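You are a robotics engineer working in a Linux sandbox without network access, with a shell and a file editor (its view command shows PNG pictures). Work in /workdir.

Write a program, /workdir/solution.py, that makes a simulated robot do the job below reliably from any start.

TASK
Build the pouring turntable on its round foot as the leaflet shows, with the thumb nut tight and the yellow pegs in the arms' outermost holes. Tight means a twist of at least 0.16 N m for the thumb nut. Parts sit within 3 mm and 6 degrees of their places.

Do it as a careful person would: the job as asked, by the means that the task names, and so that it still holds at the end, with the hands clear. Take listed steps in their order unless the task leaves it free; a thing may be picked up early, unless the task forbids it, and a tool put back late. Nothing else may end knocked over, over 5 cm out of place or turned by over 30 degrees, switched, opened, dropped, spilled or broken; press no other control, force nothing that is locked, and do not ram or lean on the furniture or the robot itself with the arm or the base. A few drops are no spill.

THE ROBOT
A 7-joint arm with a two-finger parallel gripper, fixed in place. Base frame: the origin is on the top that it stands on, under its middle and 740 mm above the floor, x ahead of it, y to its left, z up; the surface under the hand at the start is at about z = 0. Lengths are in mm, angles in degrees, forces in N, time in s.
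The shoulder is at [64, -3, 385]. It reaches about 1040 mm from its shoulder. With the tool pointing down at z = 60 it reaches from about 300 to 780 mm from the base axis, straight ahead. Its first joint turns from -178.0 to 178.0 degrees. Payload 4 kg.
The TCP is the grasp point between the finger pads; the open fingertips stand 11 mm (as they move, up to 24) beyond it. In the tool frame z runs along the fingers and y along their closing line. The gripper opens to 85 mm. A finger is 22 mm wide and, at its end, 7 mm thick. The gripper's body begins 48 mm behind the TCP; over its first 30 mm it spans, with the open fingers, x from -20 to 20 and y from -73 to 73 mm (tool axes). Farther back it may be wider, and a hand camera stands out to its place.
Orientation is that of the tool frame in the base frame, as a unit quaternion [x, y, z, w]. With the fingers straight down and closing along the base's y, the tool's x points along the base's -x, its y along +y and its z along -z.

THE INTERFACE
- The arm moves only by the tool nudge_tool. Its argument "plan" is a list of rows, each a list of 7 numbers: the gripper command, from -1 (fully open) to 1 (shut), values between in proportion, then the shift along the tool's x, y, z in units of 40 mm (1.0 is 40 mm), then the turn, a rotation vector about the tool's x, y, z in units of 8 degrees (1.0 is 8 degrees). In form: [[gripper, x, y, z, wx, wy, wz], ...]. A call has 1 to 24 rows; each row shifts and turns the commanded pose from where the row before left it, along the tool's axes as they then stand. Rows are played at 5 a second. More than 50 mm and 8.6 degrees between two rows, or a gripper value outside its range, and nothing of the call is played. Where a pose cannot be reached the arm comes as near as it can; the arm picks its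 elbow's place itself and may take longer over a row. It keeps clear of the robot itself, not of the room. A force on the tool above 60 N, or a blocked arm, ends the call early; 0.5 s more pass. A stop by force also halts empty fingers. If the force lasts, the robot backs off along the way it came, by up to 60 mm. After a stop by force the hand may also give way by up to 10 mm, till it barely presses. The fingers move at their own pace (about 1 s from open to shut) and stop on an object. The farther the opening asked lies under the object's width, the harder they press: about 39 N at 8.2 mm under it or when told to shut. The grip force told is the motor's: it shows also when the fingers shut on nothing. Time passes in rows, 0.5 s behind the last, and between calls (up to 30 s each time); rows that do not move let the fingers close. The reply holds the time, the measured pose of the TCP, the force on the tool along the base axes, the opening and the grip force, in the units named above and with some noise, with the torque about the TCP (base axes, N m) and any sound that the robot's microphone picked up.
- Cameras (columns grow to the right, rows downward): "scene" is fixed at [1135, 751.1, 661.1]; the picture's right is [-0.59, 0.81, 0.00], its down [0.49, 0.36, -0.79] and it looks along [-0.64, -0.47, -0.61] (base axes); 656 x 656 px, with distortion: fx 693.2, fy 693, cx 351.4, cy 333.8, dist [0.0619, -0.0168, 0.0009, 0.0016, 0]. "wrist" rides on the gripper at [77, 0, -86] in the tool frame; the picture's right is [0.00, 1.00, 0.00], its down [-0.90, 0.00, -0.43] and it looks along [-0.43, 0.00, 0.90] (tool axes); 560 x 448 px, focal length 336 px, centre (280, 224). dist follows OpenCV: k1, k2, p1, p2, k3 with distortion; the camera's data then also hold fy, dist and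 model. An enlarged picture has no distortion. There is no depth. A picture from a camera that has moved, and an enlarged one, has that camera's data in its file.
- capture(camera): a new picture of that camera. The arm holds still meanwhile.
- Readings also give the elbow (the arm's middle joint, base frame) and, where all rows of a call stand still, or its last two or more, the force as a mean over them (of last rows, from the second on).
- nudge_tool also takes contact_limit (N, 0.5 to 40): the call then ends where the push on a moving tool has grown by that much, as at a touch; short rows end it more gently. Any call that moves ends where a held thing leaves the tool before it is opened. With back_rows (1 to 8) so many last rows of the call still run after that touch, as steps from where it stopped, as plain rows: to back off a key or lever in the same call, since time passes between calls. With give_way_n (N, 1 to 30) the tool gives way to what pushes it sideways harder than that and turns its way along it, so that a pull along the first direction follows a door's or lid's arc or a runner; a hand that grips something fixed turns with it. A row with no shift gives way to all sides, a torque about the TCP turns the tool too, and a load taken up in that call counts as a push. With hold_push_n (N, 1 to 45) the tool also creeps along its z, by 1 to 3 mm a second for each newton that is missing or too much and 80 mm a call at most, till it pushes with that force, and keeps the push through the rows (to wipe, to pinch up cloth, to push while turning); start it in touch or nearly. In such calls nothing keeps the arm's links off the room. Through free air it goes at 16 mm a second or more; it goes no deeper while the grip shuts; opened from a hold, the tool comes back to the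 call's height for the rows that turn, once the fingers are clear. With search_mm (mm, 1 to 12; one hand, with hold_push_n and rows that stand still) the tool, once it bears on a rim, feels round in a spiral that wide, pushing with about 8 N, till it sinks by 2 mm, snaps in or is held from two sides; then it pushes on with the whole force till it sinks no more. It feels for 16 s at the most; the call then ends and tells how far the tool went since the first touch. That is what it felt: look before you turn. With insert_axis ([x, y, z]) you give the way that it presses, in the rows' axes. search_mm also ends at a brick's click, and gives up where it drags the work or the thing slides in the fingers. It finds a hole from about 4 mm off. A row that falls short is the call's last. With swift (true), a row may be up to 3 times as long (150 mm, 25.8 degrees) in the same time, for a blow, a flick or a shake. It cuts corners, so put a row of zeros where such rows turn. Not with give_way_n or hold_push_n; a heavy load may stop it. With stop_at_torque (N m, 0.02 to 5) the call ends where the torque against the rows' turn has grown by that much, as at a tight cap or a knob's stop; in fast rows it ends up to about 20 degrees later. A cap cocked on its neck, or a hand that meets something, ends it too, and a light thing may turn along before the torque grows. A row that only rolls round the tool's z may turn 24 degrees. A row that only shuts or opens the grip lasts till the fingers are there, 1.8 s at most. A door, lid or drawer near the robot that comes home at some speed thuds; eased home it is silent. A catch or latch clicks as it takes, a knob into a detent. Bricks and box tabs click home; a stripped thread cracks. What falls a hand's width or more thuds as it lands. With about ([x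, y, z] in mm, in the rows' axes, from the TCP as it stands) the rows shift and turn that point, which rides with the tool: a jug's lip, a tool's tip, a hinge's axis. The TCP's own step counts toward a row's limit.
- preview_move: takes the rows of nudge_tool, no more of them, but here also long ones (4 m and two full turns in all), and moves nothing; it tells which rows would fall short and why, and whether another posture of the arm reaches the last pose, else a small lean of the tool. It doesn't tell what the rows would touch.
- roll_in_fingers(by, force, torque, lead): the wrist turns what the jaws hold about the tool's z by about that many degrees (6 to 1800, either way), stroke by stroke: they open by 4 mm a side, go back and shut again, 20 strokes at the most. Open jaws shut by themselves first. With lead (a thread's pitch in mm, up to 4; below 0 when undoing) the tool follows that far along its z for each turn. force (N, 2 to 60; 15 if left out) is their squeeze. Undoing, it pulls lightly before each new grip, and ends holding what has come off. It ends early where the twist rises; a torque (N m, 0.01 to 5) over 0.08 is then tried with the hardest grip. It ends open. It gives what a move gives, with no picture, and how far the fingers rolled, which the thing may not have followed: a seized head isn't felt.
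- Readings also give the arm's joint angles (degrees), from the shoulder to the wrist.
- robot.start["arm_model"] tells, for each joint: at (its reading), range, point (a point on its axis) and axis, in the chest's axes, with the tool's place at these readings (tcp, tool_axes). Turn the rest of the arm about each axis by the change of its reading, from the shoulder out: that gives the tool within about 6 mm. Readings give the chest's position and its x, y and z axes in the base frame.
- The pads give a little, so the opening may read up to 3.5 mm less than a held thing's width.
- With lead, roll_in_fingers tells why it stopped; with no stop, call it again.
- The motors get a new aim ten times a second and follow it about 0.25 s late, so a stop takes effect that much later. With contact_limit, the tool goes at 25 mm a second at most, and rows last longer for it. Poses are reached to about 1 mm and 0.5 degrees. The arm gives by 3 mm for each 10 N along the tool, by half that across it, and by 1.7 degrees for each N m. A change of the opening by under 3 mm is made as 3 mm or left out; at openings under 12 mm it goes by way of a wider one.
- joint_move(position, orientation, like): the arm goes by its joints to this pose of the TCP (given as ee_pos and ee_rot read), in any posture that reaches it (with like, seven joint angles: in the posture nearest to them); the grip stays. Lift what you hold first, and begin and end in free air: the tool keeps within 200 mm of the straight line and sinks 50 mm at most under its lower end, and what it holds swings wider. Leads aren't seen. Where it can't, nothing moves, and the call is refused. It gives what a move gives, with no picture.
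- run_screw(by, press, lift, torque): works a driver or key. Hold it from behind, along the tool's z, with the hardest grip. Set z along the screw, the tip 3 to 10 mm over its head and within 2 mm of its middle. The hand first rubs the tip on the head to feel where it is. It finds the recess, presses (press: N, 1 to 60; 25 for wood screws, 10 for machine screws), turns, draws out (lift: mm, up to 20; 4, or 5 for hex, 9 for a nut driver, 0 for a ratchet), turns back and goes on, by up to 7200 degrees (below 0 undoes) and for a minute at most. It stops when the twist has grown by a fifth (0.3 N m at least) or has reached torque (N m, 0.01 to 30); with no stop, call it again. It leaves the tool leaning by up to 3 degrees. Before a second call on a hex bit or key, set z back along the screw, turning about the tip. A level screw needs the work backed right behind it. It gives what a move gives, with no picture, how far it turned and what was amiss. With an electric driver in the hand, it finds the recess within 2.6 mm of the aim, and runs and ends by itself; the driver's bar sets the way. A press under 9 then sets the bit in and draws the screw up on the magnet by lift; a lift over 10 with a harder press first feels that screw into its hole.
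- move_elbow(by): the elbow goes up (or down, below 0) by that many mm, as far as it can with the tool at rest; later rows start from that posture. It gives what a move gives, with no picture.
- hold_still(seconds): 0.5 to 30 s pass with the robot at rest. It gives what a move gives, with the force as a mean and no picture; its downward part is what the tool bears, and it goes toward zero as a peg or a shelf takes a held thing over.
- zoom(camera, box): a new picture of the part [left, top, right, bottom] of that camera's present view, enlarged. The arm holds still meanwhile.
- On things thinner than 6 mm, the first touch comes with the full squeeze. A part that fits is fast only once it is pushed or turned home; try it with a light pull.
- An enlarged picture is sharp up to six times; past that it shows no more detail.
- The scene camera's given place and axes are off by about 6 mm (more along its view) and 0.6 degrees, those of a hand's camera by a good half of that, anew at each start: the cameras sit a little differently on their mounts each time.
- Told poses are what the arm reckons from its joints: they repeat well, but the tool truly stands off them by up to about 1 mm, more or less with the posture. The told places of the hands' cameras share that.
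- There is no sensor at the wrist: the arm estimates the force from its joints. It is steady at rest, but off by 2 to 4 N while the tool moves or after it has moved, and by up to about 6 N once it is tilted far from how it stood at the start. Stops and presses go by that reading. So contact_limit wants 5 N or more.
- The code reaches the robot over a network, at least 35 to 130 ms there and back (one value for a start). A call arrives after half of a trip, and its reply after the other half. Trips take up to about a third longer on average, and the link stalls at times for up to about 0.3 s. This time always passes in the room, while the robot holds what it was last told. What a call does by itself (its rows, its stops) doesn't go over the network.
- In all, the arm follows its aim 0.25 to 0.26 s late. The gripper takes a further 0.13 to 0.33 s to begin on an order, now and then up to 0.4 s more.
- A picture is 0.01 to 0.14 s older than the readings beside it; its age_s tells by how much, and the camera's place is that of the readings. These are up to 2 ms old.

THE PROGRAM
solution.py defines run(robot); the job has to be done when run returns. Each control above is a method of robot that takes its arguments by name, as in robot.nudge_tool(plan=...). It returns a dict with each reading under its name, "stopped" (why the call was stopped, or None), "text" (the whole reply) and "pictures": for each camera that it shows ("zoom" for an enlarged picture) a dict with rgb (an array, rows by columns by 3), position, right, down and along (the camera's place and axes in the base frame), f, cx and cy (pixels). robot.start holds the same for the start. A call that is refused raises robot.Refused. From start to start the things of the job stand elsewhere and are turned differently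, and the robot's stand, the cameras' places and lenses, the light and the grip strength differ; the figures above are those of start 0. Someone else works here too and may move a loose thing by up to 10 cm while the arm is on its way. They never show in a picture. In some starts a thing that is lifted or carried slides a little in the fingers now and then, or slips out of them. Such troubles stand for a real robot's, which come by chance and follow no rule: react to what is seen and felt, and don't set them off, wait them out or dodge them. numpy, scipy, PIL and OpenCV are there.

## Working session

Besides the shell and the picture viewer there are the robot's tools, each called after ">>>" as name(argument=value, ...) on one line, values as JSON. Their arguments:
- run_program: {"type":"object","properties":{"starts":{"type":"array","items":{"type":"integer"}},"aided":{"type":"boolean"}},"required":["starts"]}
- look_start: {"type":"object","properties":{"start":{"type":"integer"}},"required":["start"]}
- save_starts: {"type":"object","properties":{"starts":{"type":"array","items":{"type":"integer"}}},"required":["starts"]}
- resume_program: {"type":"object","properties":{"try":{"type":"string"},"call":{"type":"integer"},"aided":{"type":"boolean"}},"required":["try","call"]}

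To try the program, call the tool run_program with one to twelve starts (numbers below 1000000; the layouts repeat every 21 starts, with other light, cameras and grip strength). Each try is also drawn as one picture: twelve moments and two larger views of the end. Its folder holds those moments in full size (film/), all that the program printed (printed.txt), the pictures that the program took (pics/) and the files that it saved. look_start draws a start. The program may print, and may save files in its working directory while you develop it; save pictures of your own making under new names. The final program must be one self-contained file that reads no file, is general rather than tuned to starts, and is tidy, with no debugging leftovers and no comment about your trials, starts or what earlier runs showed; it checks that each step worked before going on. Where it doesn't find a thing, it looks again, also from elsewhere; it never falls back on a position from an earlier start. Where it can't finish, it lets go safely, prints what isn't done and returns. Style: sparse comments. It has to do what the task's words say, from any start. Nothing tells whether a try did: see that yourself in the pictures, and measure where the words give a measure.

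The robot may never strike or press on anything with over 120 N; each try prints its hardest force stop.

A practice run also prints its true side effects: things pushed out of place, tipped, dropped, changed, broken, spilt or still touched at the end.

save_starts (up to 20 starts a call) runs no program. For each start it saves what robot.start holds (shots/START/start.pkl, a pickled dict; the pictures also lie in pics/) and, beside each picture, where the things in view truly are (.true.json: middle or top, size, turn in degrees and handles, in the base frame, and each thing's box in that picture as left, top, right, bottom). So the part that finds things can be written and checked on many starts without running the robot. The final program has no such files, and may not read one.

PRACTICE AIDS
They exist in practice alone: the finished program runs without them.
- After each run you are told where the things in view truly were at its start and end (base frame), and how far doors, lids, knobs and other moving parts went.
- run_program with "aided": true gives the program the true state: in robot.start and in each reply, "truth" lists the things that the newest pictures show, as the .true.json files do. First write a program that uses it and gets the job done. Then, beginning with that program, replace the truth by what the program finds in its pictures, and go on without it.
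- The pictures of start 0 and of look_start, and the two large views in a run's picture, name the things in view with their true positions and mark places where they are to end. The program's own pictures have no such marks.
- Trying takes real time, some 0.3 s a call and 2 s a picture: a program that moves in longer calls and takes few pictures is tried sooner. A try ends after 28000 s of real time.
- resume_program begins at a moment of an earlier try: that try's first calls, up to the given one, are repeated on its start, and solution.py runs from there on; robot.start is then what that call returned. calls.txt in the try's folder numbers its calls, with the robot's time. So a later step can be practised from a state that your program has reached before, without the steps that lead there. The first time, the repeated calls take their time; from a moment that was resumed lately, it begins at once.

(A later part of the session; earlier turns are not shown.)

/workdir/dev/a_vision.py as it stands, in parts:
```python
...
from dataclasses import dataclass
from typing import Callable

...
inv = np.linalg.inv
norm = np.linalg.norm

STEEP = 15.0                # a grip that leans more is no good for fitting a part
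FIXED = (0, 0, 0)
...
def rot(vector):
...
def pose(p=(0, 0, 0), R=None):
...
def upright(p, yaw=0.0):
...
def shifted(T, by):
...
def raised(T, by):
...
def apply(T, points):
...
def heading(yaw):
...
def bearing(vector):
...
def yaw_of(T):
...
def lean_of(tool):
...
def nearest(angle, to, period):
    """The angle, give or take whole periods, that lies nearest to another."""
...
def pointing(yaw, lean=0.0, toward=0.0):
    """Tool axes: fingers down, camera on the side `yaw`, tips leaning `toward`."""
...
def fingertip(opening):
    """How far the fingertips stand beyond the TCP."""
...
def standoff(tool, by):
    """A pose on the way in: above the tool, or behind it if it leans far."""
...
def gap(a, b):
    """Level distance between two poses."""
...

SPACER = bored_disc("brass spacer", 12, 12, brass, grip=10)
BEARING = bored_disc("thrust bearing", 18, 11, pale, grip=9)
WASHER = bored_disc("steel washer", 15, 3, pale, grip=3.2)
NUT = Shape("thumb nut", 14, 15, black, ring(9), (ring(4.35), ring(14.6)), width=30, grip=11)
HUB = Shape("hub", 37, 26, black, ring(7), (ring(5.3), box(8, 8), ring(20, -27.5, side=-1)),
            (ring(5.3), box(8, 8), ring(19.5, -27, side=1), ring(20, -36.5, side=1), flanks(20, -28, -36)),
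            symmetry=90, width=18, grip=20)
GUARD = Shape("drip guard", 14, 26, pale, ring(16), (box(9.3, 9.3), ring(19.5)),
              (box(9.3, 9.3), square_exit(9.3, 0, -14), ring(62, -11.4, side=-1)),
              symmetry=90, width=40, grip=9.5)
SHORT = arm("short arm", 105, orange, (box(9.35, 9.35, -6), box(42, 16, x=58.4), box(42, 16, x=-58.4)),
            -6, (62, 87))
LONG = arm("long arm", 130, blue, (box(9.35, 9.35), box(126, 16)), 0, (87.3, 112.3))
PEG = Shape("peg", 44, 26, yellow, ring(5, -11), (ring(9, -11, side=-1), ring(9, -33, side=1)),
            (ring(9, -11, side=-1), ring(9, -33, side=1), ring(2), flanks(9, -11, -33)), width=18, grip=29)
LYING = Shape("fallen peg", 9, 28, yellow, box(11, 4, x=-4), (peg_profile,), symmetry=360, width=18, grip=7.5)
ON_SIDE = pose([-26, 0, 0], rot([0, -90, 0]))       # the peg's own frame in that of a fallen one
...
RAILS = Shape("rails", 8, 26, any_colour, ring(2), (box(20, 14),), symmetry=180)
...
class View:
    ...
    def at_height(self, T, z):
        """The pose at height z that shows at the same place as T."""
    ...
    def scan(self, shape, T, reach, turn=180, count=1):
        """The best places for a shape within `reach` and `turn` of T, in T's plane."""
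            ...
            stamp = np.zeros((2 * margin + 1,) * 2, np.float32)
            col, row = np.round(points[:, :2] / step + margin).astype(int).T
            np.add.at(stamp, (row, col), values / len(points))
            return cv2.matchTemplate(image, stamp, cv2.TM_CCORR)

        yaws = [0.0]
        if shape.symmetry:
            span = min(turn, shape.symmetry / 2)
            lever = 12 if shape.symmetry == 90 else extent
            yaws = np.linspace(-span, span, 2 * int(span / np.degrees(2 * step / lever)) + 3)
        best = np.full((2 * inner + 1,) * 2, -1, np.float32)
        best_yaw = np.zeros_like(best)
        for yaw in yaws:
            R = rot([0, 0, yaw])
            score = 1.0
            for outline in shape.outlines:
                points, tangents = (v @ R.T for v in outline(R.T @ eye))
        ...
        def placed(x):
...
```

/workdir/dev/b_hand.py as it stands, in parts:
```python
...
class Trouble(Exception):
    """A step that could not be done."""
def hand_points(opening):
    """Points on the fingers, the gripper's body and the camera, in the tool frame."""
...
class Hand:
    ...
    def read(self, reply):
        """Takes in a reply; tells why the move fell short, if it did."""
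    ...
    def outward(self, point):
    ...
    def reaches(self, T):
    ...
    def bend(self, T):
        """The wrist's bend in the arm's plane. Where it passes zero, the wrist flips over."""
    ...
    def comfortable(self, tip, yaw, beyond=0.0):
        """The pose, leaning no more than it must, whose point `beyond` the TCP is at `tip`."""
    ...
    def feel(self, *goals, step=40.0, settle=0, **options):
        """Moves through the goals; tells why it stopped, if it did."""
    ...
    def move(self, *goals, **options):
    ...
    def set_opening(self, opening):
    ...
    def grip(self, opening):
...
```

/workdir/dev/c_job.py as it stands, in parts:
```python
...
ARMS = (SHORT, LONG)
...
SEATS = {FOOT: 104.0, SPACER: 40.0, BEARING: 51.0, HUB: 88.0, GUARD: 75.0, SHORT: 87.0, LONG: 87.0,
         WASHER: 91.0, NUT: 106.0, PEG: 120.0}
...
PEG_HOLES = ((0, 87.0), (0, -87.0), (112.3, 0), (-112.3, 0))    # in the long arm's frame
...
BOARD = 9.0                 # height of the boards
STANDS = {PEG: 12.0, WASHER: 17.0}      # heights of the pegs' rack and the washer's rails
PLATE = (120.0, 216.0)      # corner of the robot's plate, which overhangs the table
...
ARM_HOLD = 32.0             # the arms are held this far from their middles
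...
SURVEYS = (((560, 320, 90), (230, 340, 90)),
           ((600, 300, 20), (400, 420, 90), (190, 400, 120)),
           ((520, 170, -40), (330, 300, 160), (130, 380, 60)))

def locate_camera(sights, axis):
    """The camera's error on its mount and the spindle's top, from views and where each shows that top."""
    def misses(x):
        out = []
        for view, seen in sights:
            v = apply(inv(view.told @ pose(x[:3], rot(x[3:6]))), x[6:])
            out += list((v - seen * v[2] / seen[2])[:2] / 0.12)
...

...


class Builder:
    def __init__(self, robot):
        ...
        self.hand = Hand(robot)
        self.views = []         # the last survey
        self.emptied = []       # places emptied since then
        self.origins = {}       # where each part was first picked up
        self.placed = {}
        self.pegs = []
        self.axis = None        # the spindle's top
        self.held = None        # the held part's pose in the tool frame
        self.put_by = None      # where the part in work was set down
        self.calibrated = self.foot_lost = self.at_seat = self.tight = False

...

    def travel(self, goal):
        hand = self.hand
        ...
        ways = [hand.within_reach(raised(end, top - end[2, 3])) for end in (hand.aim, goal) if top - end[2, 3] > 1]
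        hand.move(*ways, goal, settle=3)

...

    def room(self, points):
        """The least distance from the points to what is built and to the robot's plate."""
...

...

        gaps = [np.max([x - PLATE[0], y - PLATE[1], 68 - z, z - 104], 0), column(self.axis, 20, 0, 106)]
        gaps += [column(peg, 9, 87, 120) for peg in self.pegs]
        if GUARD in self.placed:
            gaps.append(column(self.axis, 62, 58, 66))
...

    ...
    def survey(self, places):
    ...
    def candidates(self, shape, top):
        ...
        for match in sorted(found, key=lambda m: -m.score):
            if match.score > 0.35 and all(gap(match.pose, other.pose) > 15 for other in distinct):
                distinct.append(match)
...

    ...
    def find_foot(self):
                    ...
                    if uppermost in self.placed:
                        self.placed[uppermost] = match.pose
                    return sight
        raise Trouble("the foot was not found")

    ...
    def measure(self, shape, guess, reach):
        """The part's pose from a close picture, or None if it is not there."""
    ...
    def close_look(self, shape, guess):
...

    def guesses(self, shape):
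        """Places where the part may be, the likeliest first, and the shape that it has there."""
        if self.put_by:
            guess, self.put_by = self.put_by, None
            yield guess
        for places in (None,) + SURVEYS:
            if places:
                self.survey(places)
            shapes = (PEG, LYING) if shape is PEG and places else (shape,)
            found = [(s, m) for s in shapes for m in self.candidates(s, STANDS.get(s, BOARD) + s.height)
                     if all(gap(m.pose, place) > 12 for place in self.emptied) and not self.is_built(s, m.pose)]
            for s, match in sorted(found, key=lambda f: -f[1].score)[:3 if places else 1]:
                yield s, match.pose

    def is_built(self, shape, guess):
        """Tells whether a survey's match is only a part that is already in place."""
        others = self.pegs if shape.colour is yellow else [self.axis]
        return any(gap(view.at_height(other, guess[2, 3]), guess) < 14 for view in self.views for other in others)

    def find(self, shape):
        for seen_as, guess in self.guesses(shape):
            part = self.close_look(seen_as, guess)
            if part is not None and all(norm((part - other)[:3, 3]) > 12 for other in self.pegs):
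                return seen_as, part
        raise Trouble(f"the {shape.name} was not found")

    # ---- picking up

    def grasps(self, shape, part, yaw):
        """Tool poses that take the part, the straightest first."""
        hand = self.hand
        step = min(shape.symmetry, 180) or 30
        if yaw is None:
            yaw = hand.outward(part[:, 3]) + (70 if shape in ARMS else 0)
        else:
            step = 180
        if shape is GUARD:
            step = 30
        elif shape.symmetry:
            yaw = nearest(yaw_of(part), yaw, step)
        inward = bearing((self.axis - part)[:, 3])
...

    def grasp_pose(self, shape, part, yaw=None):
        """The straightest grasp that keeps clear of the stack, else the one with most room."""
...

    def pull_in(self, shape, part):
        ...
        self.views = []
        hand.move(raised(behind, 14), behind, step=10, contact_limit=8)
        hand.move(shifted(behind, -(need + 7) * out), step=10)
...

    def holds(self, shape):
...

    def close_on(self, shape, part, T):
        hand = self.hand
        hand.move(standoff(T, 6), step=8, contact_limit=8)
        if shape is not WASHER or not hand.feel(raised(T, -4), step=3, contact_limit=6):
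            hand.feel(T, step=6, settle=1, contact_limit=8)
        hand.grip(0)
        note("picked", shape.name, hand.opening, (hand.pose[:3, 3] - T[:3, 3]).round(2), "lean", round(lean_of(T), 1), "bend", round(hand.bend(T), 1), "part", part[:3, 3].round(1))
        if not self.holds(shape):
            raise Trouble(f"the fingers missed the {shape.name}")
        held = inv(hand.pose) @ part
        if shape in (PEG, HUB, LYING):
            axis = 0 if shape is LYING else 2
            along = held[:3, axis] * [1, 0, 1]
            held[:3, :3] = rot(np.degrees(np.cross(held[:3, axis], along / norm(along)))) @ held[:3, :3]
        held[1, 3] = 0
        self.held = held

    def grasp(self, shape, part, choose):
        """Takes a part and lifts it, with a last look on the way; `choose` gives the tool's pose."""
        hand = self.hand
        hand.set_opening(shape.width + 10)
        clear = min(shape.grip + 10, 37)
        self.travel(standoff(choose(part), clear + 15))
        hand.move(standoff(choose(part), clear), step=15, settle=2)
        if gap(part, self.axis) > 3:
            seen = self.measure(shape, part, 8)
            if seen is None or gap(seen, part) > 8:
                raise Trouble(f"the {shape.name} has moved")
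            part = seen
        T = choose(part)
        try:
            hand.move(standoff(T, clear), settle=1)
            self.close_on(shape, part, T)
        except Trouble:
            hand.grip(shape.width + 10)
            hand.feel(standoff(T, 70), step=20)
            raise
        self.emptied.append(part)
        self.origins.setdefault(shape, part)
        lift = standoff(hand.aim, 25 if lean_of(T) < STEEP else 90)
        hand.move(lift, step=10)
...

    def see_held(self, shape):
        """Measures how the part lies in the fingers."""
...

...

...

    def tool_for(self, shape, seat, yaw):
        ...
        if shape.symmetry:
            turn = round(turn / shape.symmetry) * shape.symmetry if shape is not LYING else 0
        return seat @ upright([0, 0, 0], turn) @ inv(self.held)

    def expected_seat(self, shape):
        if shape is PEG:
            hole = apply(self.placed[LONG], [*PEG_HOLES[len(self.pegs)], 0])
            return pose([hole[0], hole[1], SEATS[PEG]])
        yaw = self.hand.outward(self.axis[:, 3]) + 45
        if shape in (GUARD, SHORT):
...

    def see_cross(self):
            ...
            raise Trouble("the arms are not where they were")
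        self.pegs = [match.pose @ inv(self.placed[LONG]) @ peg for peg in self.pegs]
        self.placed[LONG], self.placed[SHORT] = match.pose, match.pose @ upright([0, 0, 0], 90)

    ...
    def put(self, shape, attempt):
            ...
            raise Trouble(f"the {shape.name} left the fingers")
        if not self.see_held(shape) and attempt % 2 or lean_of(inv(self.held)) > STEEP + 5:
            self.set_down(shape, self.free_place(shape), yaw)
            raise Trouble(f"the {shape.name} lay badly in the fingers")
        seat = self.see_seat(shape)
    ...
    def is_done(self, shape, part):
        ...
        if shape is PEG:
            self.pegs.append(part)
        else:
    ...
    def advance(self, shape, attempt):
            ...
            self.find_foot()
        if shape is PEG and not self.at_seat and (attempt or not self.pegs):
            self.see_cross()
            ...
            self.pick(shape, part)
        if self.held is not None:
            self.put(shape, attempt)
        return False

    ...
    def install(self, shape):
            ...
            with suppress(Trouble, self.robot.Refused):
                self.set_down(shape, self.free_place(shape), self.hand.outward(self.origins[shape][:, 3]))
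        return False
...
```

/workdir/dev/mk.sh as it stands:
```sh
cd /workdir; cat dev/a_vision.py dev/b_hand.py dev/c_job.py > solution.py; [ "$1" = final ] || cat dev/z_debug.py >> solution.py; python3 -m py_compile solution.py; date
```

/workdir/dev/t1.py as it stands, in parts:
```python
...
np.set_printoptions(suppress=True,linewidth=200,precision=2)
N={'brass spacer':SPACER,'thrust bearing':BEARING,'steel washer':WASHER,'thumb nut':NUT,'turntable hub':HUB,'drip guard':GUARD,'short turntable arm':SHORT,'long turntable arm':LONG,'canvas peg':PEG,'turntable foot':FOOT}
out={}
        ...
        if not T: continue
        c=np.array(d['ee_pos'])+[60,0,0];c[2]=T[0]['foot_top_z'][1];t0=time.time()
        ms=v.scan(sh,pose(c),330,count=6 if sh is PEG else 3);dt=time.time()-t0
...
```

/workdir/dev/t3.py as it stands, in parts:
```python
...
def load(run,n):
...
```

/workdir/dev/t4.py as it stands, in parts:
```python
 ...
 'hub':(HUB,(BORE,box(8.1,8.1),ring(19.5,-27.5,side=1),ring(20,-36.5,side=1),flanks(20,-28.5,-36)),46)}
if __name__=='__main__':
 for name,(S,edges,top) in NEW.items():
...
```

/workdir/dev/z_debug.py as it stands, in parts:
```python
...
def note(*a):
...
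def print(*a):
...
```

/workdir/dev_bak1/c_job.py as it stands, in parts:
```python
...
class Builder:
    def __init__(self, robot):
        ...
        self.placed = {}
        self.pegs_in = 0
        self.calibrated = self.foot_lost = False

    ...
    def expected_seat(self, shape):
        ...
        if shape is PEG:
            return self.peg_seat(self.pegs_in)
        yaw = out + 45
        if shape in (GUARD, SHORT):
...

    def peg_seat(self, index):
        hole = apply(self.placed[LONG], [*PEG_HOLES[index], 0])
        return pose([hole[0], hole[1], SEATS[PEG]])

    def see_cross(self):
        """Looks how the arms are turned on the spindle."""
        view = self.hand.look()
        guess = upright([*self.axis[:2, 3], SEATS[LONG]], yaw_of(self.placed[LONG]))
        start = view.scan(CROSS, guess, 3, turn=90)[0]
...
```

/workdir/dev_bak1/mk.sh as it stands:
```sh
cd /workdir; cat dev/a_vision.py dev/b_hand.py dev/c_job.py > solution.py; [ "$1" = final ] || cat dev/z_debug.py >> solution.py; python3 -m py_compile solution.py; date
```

```bash
cd /workdir; python3 - <<'EOF'
p='dev/a_vision.py'; s=open(p).read()
s=s.replace("lever = 12 if shape.symmetry == 90 else extent","lever = {90: 12, 360: 18}.get(shape.symmetry, extent)")
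s=s.replace("STEEP = 15.0 ","STEEP = 18.0 ")
open(p,'w').write(s)
p='dev/c_job.py'; s=open(p).read()
def rep(a,b,n=1):
    global s
    assert s.count(a)>=1,a
    s=s.replace(a,b)
def between(a,b,new):
    global s
    i=s.index(a); j=s.index(b,i); s=s[:i]+new+s[j:]
rep("        self.pegs = []\n","        self.pegs_in = 0\n")
rep("    def travel(self, goal):","    def travel(self, goal, *further):")
rep("hand.move(*ways, goal, settle=3)","hand.move(*ways, goal, *further, settle=3)")
rep("for peg in self.pegs]\n        if GUARD","for peg in self.pegs()]\n        if GUARD")
rep('''    def room(self, points):''','''    def peg_seat(self, index):
        hole = apply(self.placed[LONG], [*PEG_HOLES[index], 0])
        return pose([hole[0], hole[1], SEATS[PEG]])

    def pegs(self):
        return [self.peg_seat(i) for i in range(self.pegs_in)]

    def room(self, points):''')
rep('''            if match.score > 0.35 and all(gap(match.pose, other.pose) > 15 for other in distinct):''',
'''            if match.score > 0.35 and in_work_area(match.pose) and all(gap(match.pose, m.pose) > 15 for m in distinct):''')
rep('''def locate_camera(''','''def in_work_area(T):
    """The near half of the table; the leaflet, with its pictures of the parts, stands on the far half."""
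    x, y = T[:2, 3]
    return -80 < x < 1000 and (0 if x > 730 else 95) < y < 540


def locate_camera(''')
rep('''                        self.placed[uppermost] = match.pose
''','''                        yaw = nearest(yaw_of(match.pose), yaw_of(self.placed[uppermost]), 180)
                        self.placed[uppermost] = upright([*self.axis[:2, 3], SEATS[uppermost]], yaw)
''')
between("    def guesses(","    def grasp_pose(",'''    def guesses(self, shape):
        """The ways and places in which the part may lie, the likeliest first."""
        if self.put_by:
            guess, self.put_by = self.put_by, None
            yield guess
        for places in (None,) + SURVEYS:
            if places:
                self.survey(places)
            shapes = (PEG, LYING) if shape is PEG and places else (shape,)
            found = [(s, m) for s in shapes for m in self.candidates(s, STANDS.get(s, BOARD) + s.height)
                     if all(gap(m.pose, place) > 12 for place in self.emptied) and not self.is_fitted_peg(s, m.pose)]
            for s, match in sorted(found, key=lambda f: -f[1].score)[:3 if places else 1]:
                yield s, match.pose

    def is_fitted_peg(self, shape, guess):
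        middle = guess[2, 3] - (22 if shape is PEG else 0)
        return any(gap(view.at_height(raised(peg, -22), middle), guess) < 16
                   for view in self.views for peg in self.pegs())

    def find(self, shape):
        for lying_as, guess in self.guesses(shape):
            part = self.close_look(lying_as, guess)
            if part is not None and all(norm((part - peg)[:3, 3]) > 12 for peg in self.pegs()):
                return lying_as, part
        raise Trouble(f"the {shape.name} was not found")

    # ---- picking up

    def grasps(self, shape, part, yaw):
        """Tool poses that take the part, the straightest first."""
        hand = self.hand
        out, inward = hand.outward(part[:, 3]), bearing((self.axis - part)[:, 3])
        step = 180
        if yaw is None and shape.symmetry and shape is not GUARD:
            step = min(shape.symmetry, 180)
            yaw = nearest(yaw_of(part), out + (70 if shape in ARMS else 0), step)
        elif yaw is None:
            yaw, step = out, 30
        yaws = [yaw + turn for turn in sorted(range(step - 180, 181, step), key=abs)]
        beyond = fingertip(shape.width)
        for lean, yaw in product((0, 12, 24, 36), [y for y in yaws if abs(nearest(y - out, 0, 360)) <= 160]):
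            tip = part[:3, 3] - [0, 0, shape.grip]
            if shape in ARMS:
                tip = tip - ARM_HOLD * np.sign(part[:3, 0] @ heading(yaw)) * part[:3, 0]
            T = pose(tip, pointing(yaw, lean, inward)) @ pose([0, 0, -beyond]) if lean else hand.comfortable(tip, yaw, beyond)
            dip = 11 * abs(T[2, 0]) + (shape.width / 2 + 9) * abs(T[2, 1])
            if not lean or dip < shape.grip + 1 and hand.reaches(T) and hand.bend(T) > 5:
                yield raised(T, max(dip - 1, 0))

''')
rep("        self.views = []\n        hand.move(raised(behind, 14)","        hand.move(raised(behind, 14)")
between("    def close_on(","    def see_held(",'''    def close_on(self, shape, part, T):
        hand = self.hand
        hand.move(standoff(T, 8), step=8, contact_limit=8)
        if shape in (WASHER, LYING) and hand.feel(T, raised(T, -shape.height - 2), step=3, contact_limit=6):
            surface = apply(hand.pose, hand_points(hand.opening))[:, 2].min()
            part = raised(part, surface + shape.height - part[2, 3])
        else:
            hand.feel(T, step=6, settle=1, contact_limit=8)
        hand.grip(0)
        note("picked", shape.name, hand.opening, (hand.pose[:3, 3] - T[:3, 3]).round(2), "lean", round(lean_of(T), 1), "bend", round(hand.bend(T), 1), "part", part[:3, 3].round(1))
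        if not self.holds(shape):
            raise Trouble(f"the fingers missed the {shape.name}")
        held = inv(hand.pose) @ part
        held[1, 3] = 0
        if shape is LYING:
            held = held @ ON_SIDE
        if shape in (PEG, LYING, HUB):
            along = held[:3, 2] * [1, 0, 1]
            held[:3, :3] = rot(np.degrees(np.cross(held[:3, 2], along / norm(along)))) @ held[:3, :3]
        self.held = held

    def grasp(self, shape, part, choose):
        """Takes a part and lifts it, with a last look on the way; `choose` gives the tool's pose."""
        hand = self.hand
        T = choose(part)
        clear = max(shape.grip + 10, 30)
        way = clear if lean_of(T) < STEEP else 90
        hand.set_opening(shape.width + 10)
        self.travel(standoff(T, way), standoff(T, clear))
        try:
            if gap(part, self.axis) > 3:
                seen = self.measure(shape, part, 8)
                if seen is None or gap(seen, part) > 8:
                    raise Trouble(f"the {shape.name} has moved")
                part, T = seen, choose(seen)
            hand.move(standoff(T, clear), settle=1)
            self.close_on(shape, part, T)
        except Trouble:
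            hand.grip(shape.width + 10)
            hand.feel(standoff(T, way), step=20)
            raise
        self.emptied.append(part)
        self.origins.setdefault(shape, part)
        lift = standoff(hand.aim, way)
        hand.move(lift, step=10)
        overlap = PLATE[1] + 12 + (62 if shape is GUARD else shape.radius) - part[1, 3]
        if overlap > 0 and part[0, 3] < PLATE[0] + 75:
            hand.move(shifted(lift, [0, overlap, 0]), step=20)

    def pick(self, shape, part=None):
        if part is None:
            shape, part = self.find(shape)
        yaw = None
        if shape is WASHER and abs(part[2, 3] - shape.height - STANDS[WASHER]) < 2:
            rails = self.close_view.scan(RAILS, raised(part, -shape.height), 3)[0]
            yaw = nearest(yaw_of(rails.pose) + 90, self.hand.outward(part[:, 3]) - 30, 180)
        self.grasp(shape, part, lambda part: self.grasp_pose(shape, part, yaw))

    # ---- setting down

    def free_place(self, shape):
        """Where a part can rest: in an emptied place on a board, away from the stack."""
        owners = [s for s in (SPACER, BEARING, NUT) if s in self.placed]
        if shape in ARMS + (GUARD,) or not owners:
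            return upright(self.origins[shape][:3, 3], yaw_of(self.origins[shape]))
        owner = max(owners, key=lambda s: min(gap(self.origins[s], self.axis), 200))
        return raised(pose(self.origins[owner][:3, 3]), shape.height - owner.height)

    def set_down(self, shape, T):
        hand = self.hand
        self.travel(raised(T, 15))
        if not self.holds(shape):
            raise Trouble(f"the {shape.name} left the fingers")
        hand.feel(raised(T, -4), step=3, settle=1, contact_limit=5)
        note("set down", shape.name, (hand.pose - T)[:3, 3].round(2), (hand.pose @ self.held)[:3, 3].round(1))
        part, self.held = hand.pose @ self.held, None
        hand.grip(shape.width + 12)
        hand.move(standoff(hand.aim, 55), step=12)
        return part

    def put_aside(self, shape):
        """Stands the held part in a free place, with the wrist on the side away from the stack."""
        hand = self.hand
        place = self.free_place(shape)
        out = hand.outward(place[:, 3])
        if shape is PEG and lean_of(inv(self.held)) > 60:
            self.take_peg_aslant(upright(self.free_place(LYING)[:3, 3], out - 90))
        options = [place @ upright([0, 0, 0], turn) @ inv(self.held)
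                   for turn in range(0, 360, 180 if shape in ARMS else 10)]
        part = self.set_down(shape, max(options, key=lambda T: (
            hand.reaches(T), abs(nearest(yaw_of(T) - out, 0, 360)) < 120, -T[:3, 2] @ heading(out + 90))))
        self.put_by = shape, upright(part[:3, 3], yaw_of(part))

    def take_peg_aslant(self, place):
        """Lays down a peg that is held crosswise, and takes it with the hand leaning half way to its axis."""
        lying = place @ ON_SIDE
        rolled = lying @ upright([0, 0, 0], bearing(inv(lying)[:, 2]) - bearing(-inv(self.held)[:, 2]))
        self.set_down(PEG, rolled @ inv(self.held))
        self.grasp(LYING, place, lambda part: part @ pose([0, 0, 2], pointing(0, 50)) @ pose([0, 0, -fingertip(18)]))

    # ---- putting in place

''')
rep(" * shape.symmetry if shape is not LYING else 0"," * shape.symmetry")
rep('''            hole = apply(self.placed[LONG], [*PEG_HOLES[len(self.pegs)], 0])
            return pose([hole[0], hole[1], SEATS[PEG]])
''','''            return self.peg_seat(self.pegs_in)
''')
rep("        self.pegs = [match.pose @ inv(self.placed[LONG]) @ peg for peg in self.pegs]\n","")
rep('''        if not self.see_held(shape) and attempt % 2 or lean_of(inv(self.held)) > STEEP + 5:
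            self.set_down(shape, self.free_place(shape), yaw)
''','''        if not self.see_held(shape) and attempt % 3 == 2 or lean_of(inv(self.held)) > STEEP + 5:
            self.put_aside(shape)
''')
rep("            self.pegs.append(part)","            self.pegs_in += 1")
rep("(attempt or not self.pegs)","(attempt or not self.pegs_in)")
rep('''        if self.held is not None:
            self.put(shape, attempt)
''','''        if lean_of(inv(self.held)) > STEEP + 5:
            self.put_aside(shape)
        else:
            self.put(shape, attempt)
''')
rep("self.set_down(shape, self.free_place(shape), self.hand.outward(self.origins[shape][:, 3]))","self.put_aside(shape)")
open(p,'w').write(s)
p='dev/a_vision.py'; s=open(p).read()
rep("from typing import","from itertools import product\nfrom typing import")
open(p,'w').write(s)
EOF
sh dev/mk.sh
cat > dev/t6.py <<'EOF'
import json,glob,pickle,time
src=''.join(open(f'/workdir/dev/{f}.py').read() for f in ('a_vision','b_hand','c_job')); exec(src); note=print
np.set_printoptions(suppress=True,linewidth=200,precision=1)
N={'brass spacer':SPACER,'thrust bearing':BEARING,'turntable hub':HUB,'drip guard':GUARD,'short turntable arm':SHORT,'long turntable arm':LONG,'steel washer':WASHER,'thumb nut':NUT,'canvas peg':PEG}
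def builder(s):
    class R: start=pickle.load(open(f'/workdir/shots/{s}/start.pkl','rb'))
    R.start.setdefault('stopped',None); R.start.setdefault('text','')
    return Builder(R)
if __name__=='__main__':
  for s in range(20):
    th=json.load(open(glob.glob(f'/workdir/shots/{s}/pics/*scene.true.json')[0]))['things']; b=builder(s); out=[]
    F=[t for t in th if t['name']=='turntable foot'][0]; b.axis=pose([*F['centre'][:2],104])
    for name,sh in N.items():
        for t in th:
            if t['name']!=name: continue
            part=upright([*t['centre'][:2],t['foot_top_z'][1]],t['yaw']); T=b.grasp_pose(sh,part)
            room=b.room(np.vstack([apply(standoff(T,by),hand_points(sh.width+10)) for by in range(0,100,10)]))
            out.append(f"{sh.name[:4]}:{nearest(yaw_of(T)-b.hand.outward(T[:,3]),0,360):.0f}/{lean_of(T):.0f}/{room:.0f}")
        if sh is not PEG: b.placed[sh]=upright([*F['centre'][:2],SEATS[sh]],90*(sh is LONG))
    print(s,*out)
  # fallen peg frames
  b.origins={SPACER:pose([273,385,21])}; b.placed={SPACER:0}
  part=upright([500,400,9],33); T=raised(pose(part[:3,3],pointing(213)),17); b.held=inv(T)@part@ON_SIDE
  print('lean',lean_of(inv(b.held)))
  b.set_down=lambda sh,T:(print('set down',T[:3,3],yaw_of(T),lean_of(T),T[:3,2],b.hand.bend(T),(T@b.held)[:3,2:].T),T@b.held)[1]
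  def g(sh,part,ch):
    T=ch(part); b.held=inv(T)@part@ON_SIDE; print('grasp',T[:3,3],yaw_of(T),lean_of(T),T[:3,2],b.hand.bend(T),'low',apply(T,hand_points(28))[:,2].min())
  b.grasp=g; b.put_aside(PEG); print(b.put_by[1][:3,3])
EOF
python3 dev/t6.py
```

```text
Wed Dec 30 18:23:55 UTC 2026
0 bras:0/0/131 thru:0/0/86 hub:-39/7/48 drip:0/10/16 shor:87/8/202 long:88/22/175 stee:0/0/119 thum:0/0/135 peg:0/0/85 peg:0/0/76 peg:0/0/95 peg:0/0/114
1 bras:0/0/149 thru:0/0/89 hub:-39/6/51 drip:0/10/23 shor:73/0/161 long:75/14/182 stee:0/0/157 thum:0/0/141 peg:0/0/53 peg:0/0/42 peg:0/0/42 peg:0/0/45
2 bras:0/0/133 thru:0/0/82 hub:44/8/25 drip:0/9/26 shor:80/2/209 long:81/16/230 stee:0/0/111 thum:0/0/155 peg:0/0/71 peg:0/0/80 peg:0/0/90 peg:0/0/99
3 bras:0/0/133 thru:0/1/82 hub:-41/8/81 drip:0/10/17 shor:73/10/162 long:76/24/142 stee:0/0/136 thum:0/0/141 peg:0/3/96 peg:0/0/74 peg:0/0/61 peg:0/0/53
4 bras:0/0/141 thru:0/0/88 hub:-37/6/39 drip:0/10/19 shor:67/1/210 long:70/14/234 stee:0/0/126 thum:0/0/144 peg:0/0/113 peg:0/0/92 peg:0/0/90 peg:0/0/87
5 bras:0/0/132 thru:0/1/80 hub:43/8/18 drip:0/10/27 shor:73/2/186 long:75/16/209 stee:0/0/122 thum:0/0/154 peg:0/0/82 peg:0/0/65 peg:0/0/66 peg:0/0/72
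6 bras:0/0/137 thru:0/0/100 hub:-38/5/74 drip:0/9/26 shor:73/9/173 long:76/23/165 stee:0/0/108 thum:0/0/145 peg:0/2/73 peg:0/0/64 peg:0/0/63 peg:0/0/67
7 bras:0/0/149 thru:0/0/100 hub:-39/4/52 drip:0/8/31 shor:65/4/203 long:68/16/227 stee:0/0/136 thum:0/0/161 peg:0/0/114 peg:0/0/93 peg:0/0/88 peg:0/0/82
8 bras:0/0/134 thru:0/0/83 hub:-44/8/59 drip:0/10/25 shor:57/1/178 long:61/13/190 stee:0/0/153 thum:0/0/155 peg:0/2/136 peg:0/0/100 peg:0/0/69 peg:0/0/53
9 bras:0/0/124 thru:0/1/77 hub:43/10/20 drip:0/10/21 shor:68/5/199 long:71/18/224 stee:0/0/98 thum:0/0/147 peg:0/1/103 peg:0/0/79 peg:0/0/81 peg:0/0/84
10 bras:0/0/125 thru:0/1/78 hub:43/9/22 drip:0/10/21 shor:73/6/170 long:75/20/164 stee:0/0/142 thum:0/0/148 peg:0/0/66 peg:0/0/54 peg:0/0/57 peg:0/0/61
11 bras:0/0/134 thru:0/0/84 hub:-39/7/44 drip:0/10/20 shor:72/6/214 long:75/20/204 stee:0/0/128 thum:0/0/145 peg:0/0/124 peg:0/0/103 peg:0/0/93 peg:0/0/100
12 bras:0/0/123 thru:0/1/78 hub:-44/10/66 drip:0/11/17 shor:63/4/170 long:66/16/195 stee:0/0/111 thum:0/0/139 peg:0/1/91 peg:0/0/67 peg:0/0/52 peg:0/0/50
13 bras:0/0/131 thru:0/1/82 hub:44/8/28 drip:0/10/24 shor:78/7/182 long:80/21/173 stee:0/0/137 thum:0/0/153 peg:0/0/67 peg:0/0/62 peg:0/0/69 peg:0/0/77
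14 bras:0/0/142 thru:0/0/97 hub:-35/5/37 drip:0/10/21 shor:68/3/210 long:71/16/232 stee:0/0/110 thum:0/0/144 peg:0/0/101 peg:0/0/93 peg:0/0/91 peg:0/0/89
15 bras:0/0/133 thru:0/0/87 hub:-41/8/78 drip:0/10/21 shor:81/10/178 long:83/24/157 stee:0/0/135 thum:0/0/145 peg:0/0/78 peg:0/0/64 peg:0/0/70 peg:0/0/84
16 bras:0/0/120 thru:0/2/72 hub:39/10/18 drip:0/10/18 shor:79/4/175 long:81/17/194 stee:0/0/132 thum:0/0/145 peg:0/0/80 peg:0/0/64 peg:0/0/57 peg:0/0/67
17 bras:0/0/154 thru:0/0/112 hub:-30/2/43 drip:0/8/28 shor:82/1/175 long:83/15/196 stee:0/0/133 thum:0/0/145 peg:0/0/64 peg:0/0/54 peg:0/0/59 peg:0/0/71
18 bras:0/0/133 thru:0/0/85 hub:-39/7/49 drip:0/10/17 shor:65/2/205 long:68/16/228 stee:0/0/114 thum:0/0/143 peg:0/0/104 peg:0/0/90 peg:0/0/86 peg:0/0/81
19 bras:0/0/138 thru:0/0/85 hub:-39/8/54 drip:0/10/18 shor:78/3/183 long:79/17/205 stee:0/0/145 thum:0/0/140 peg:0/0/79 peg:0/0/64 peg:0/0/66 peg:0/0/74
lean 89.99999999999999
set down [273. 385.  35.] 151.059183212297 0.0 [-0. -0. -1.] 19.686556864580048 [[ -0.9   0.5   0. ]
 [250.2 397.6  18. ]]
grasp [256.7 394.   35.6] -28.940816787703 50.0 [ 0.7 -0.4 -0.6] 52.0248503107746 low 11.843481921759587
set down [257.7 393.8  45.6] 150.0 39.99999999999997 [ 0.6 -0.3 -0.8] 42.975425944156385 [[ -0.   0.   1.]
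 [273. 385.  53.]]
[273. 385.  53.]
```

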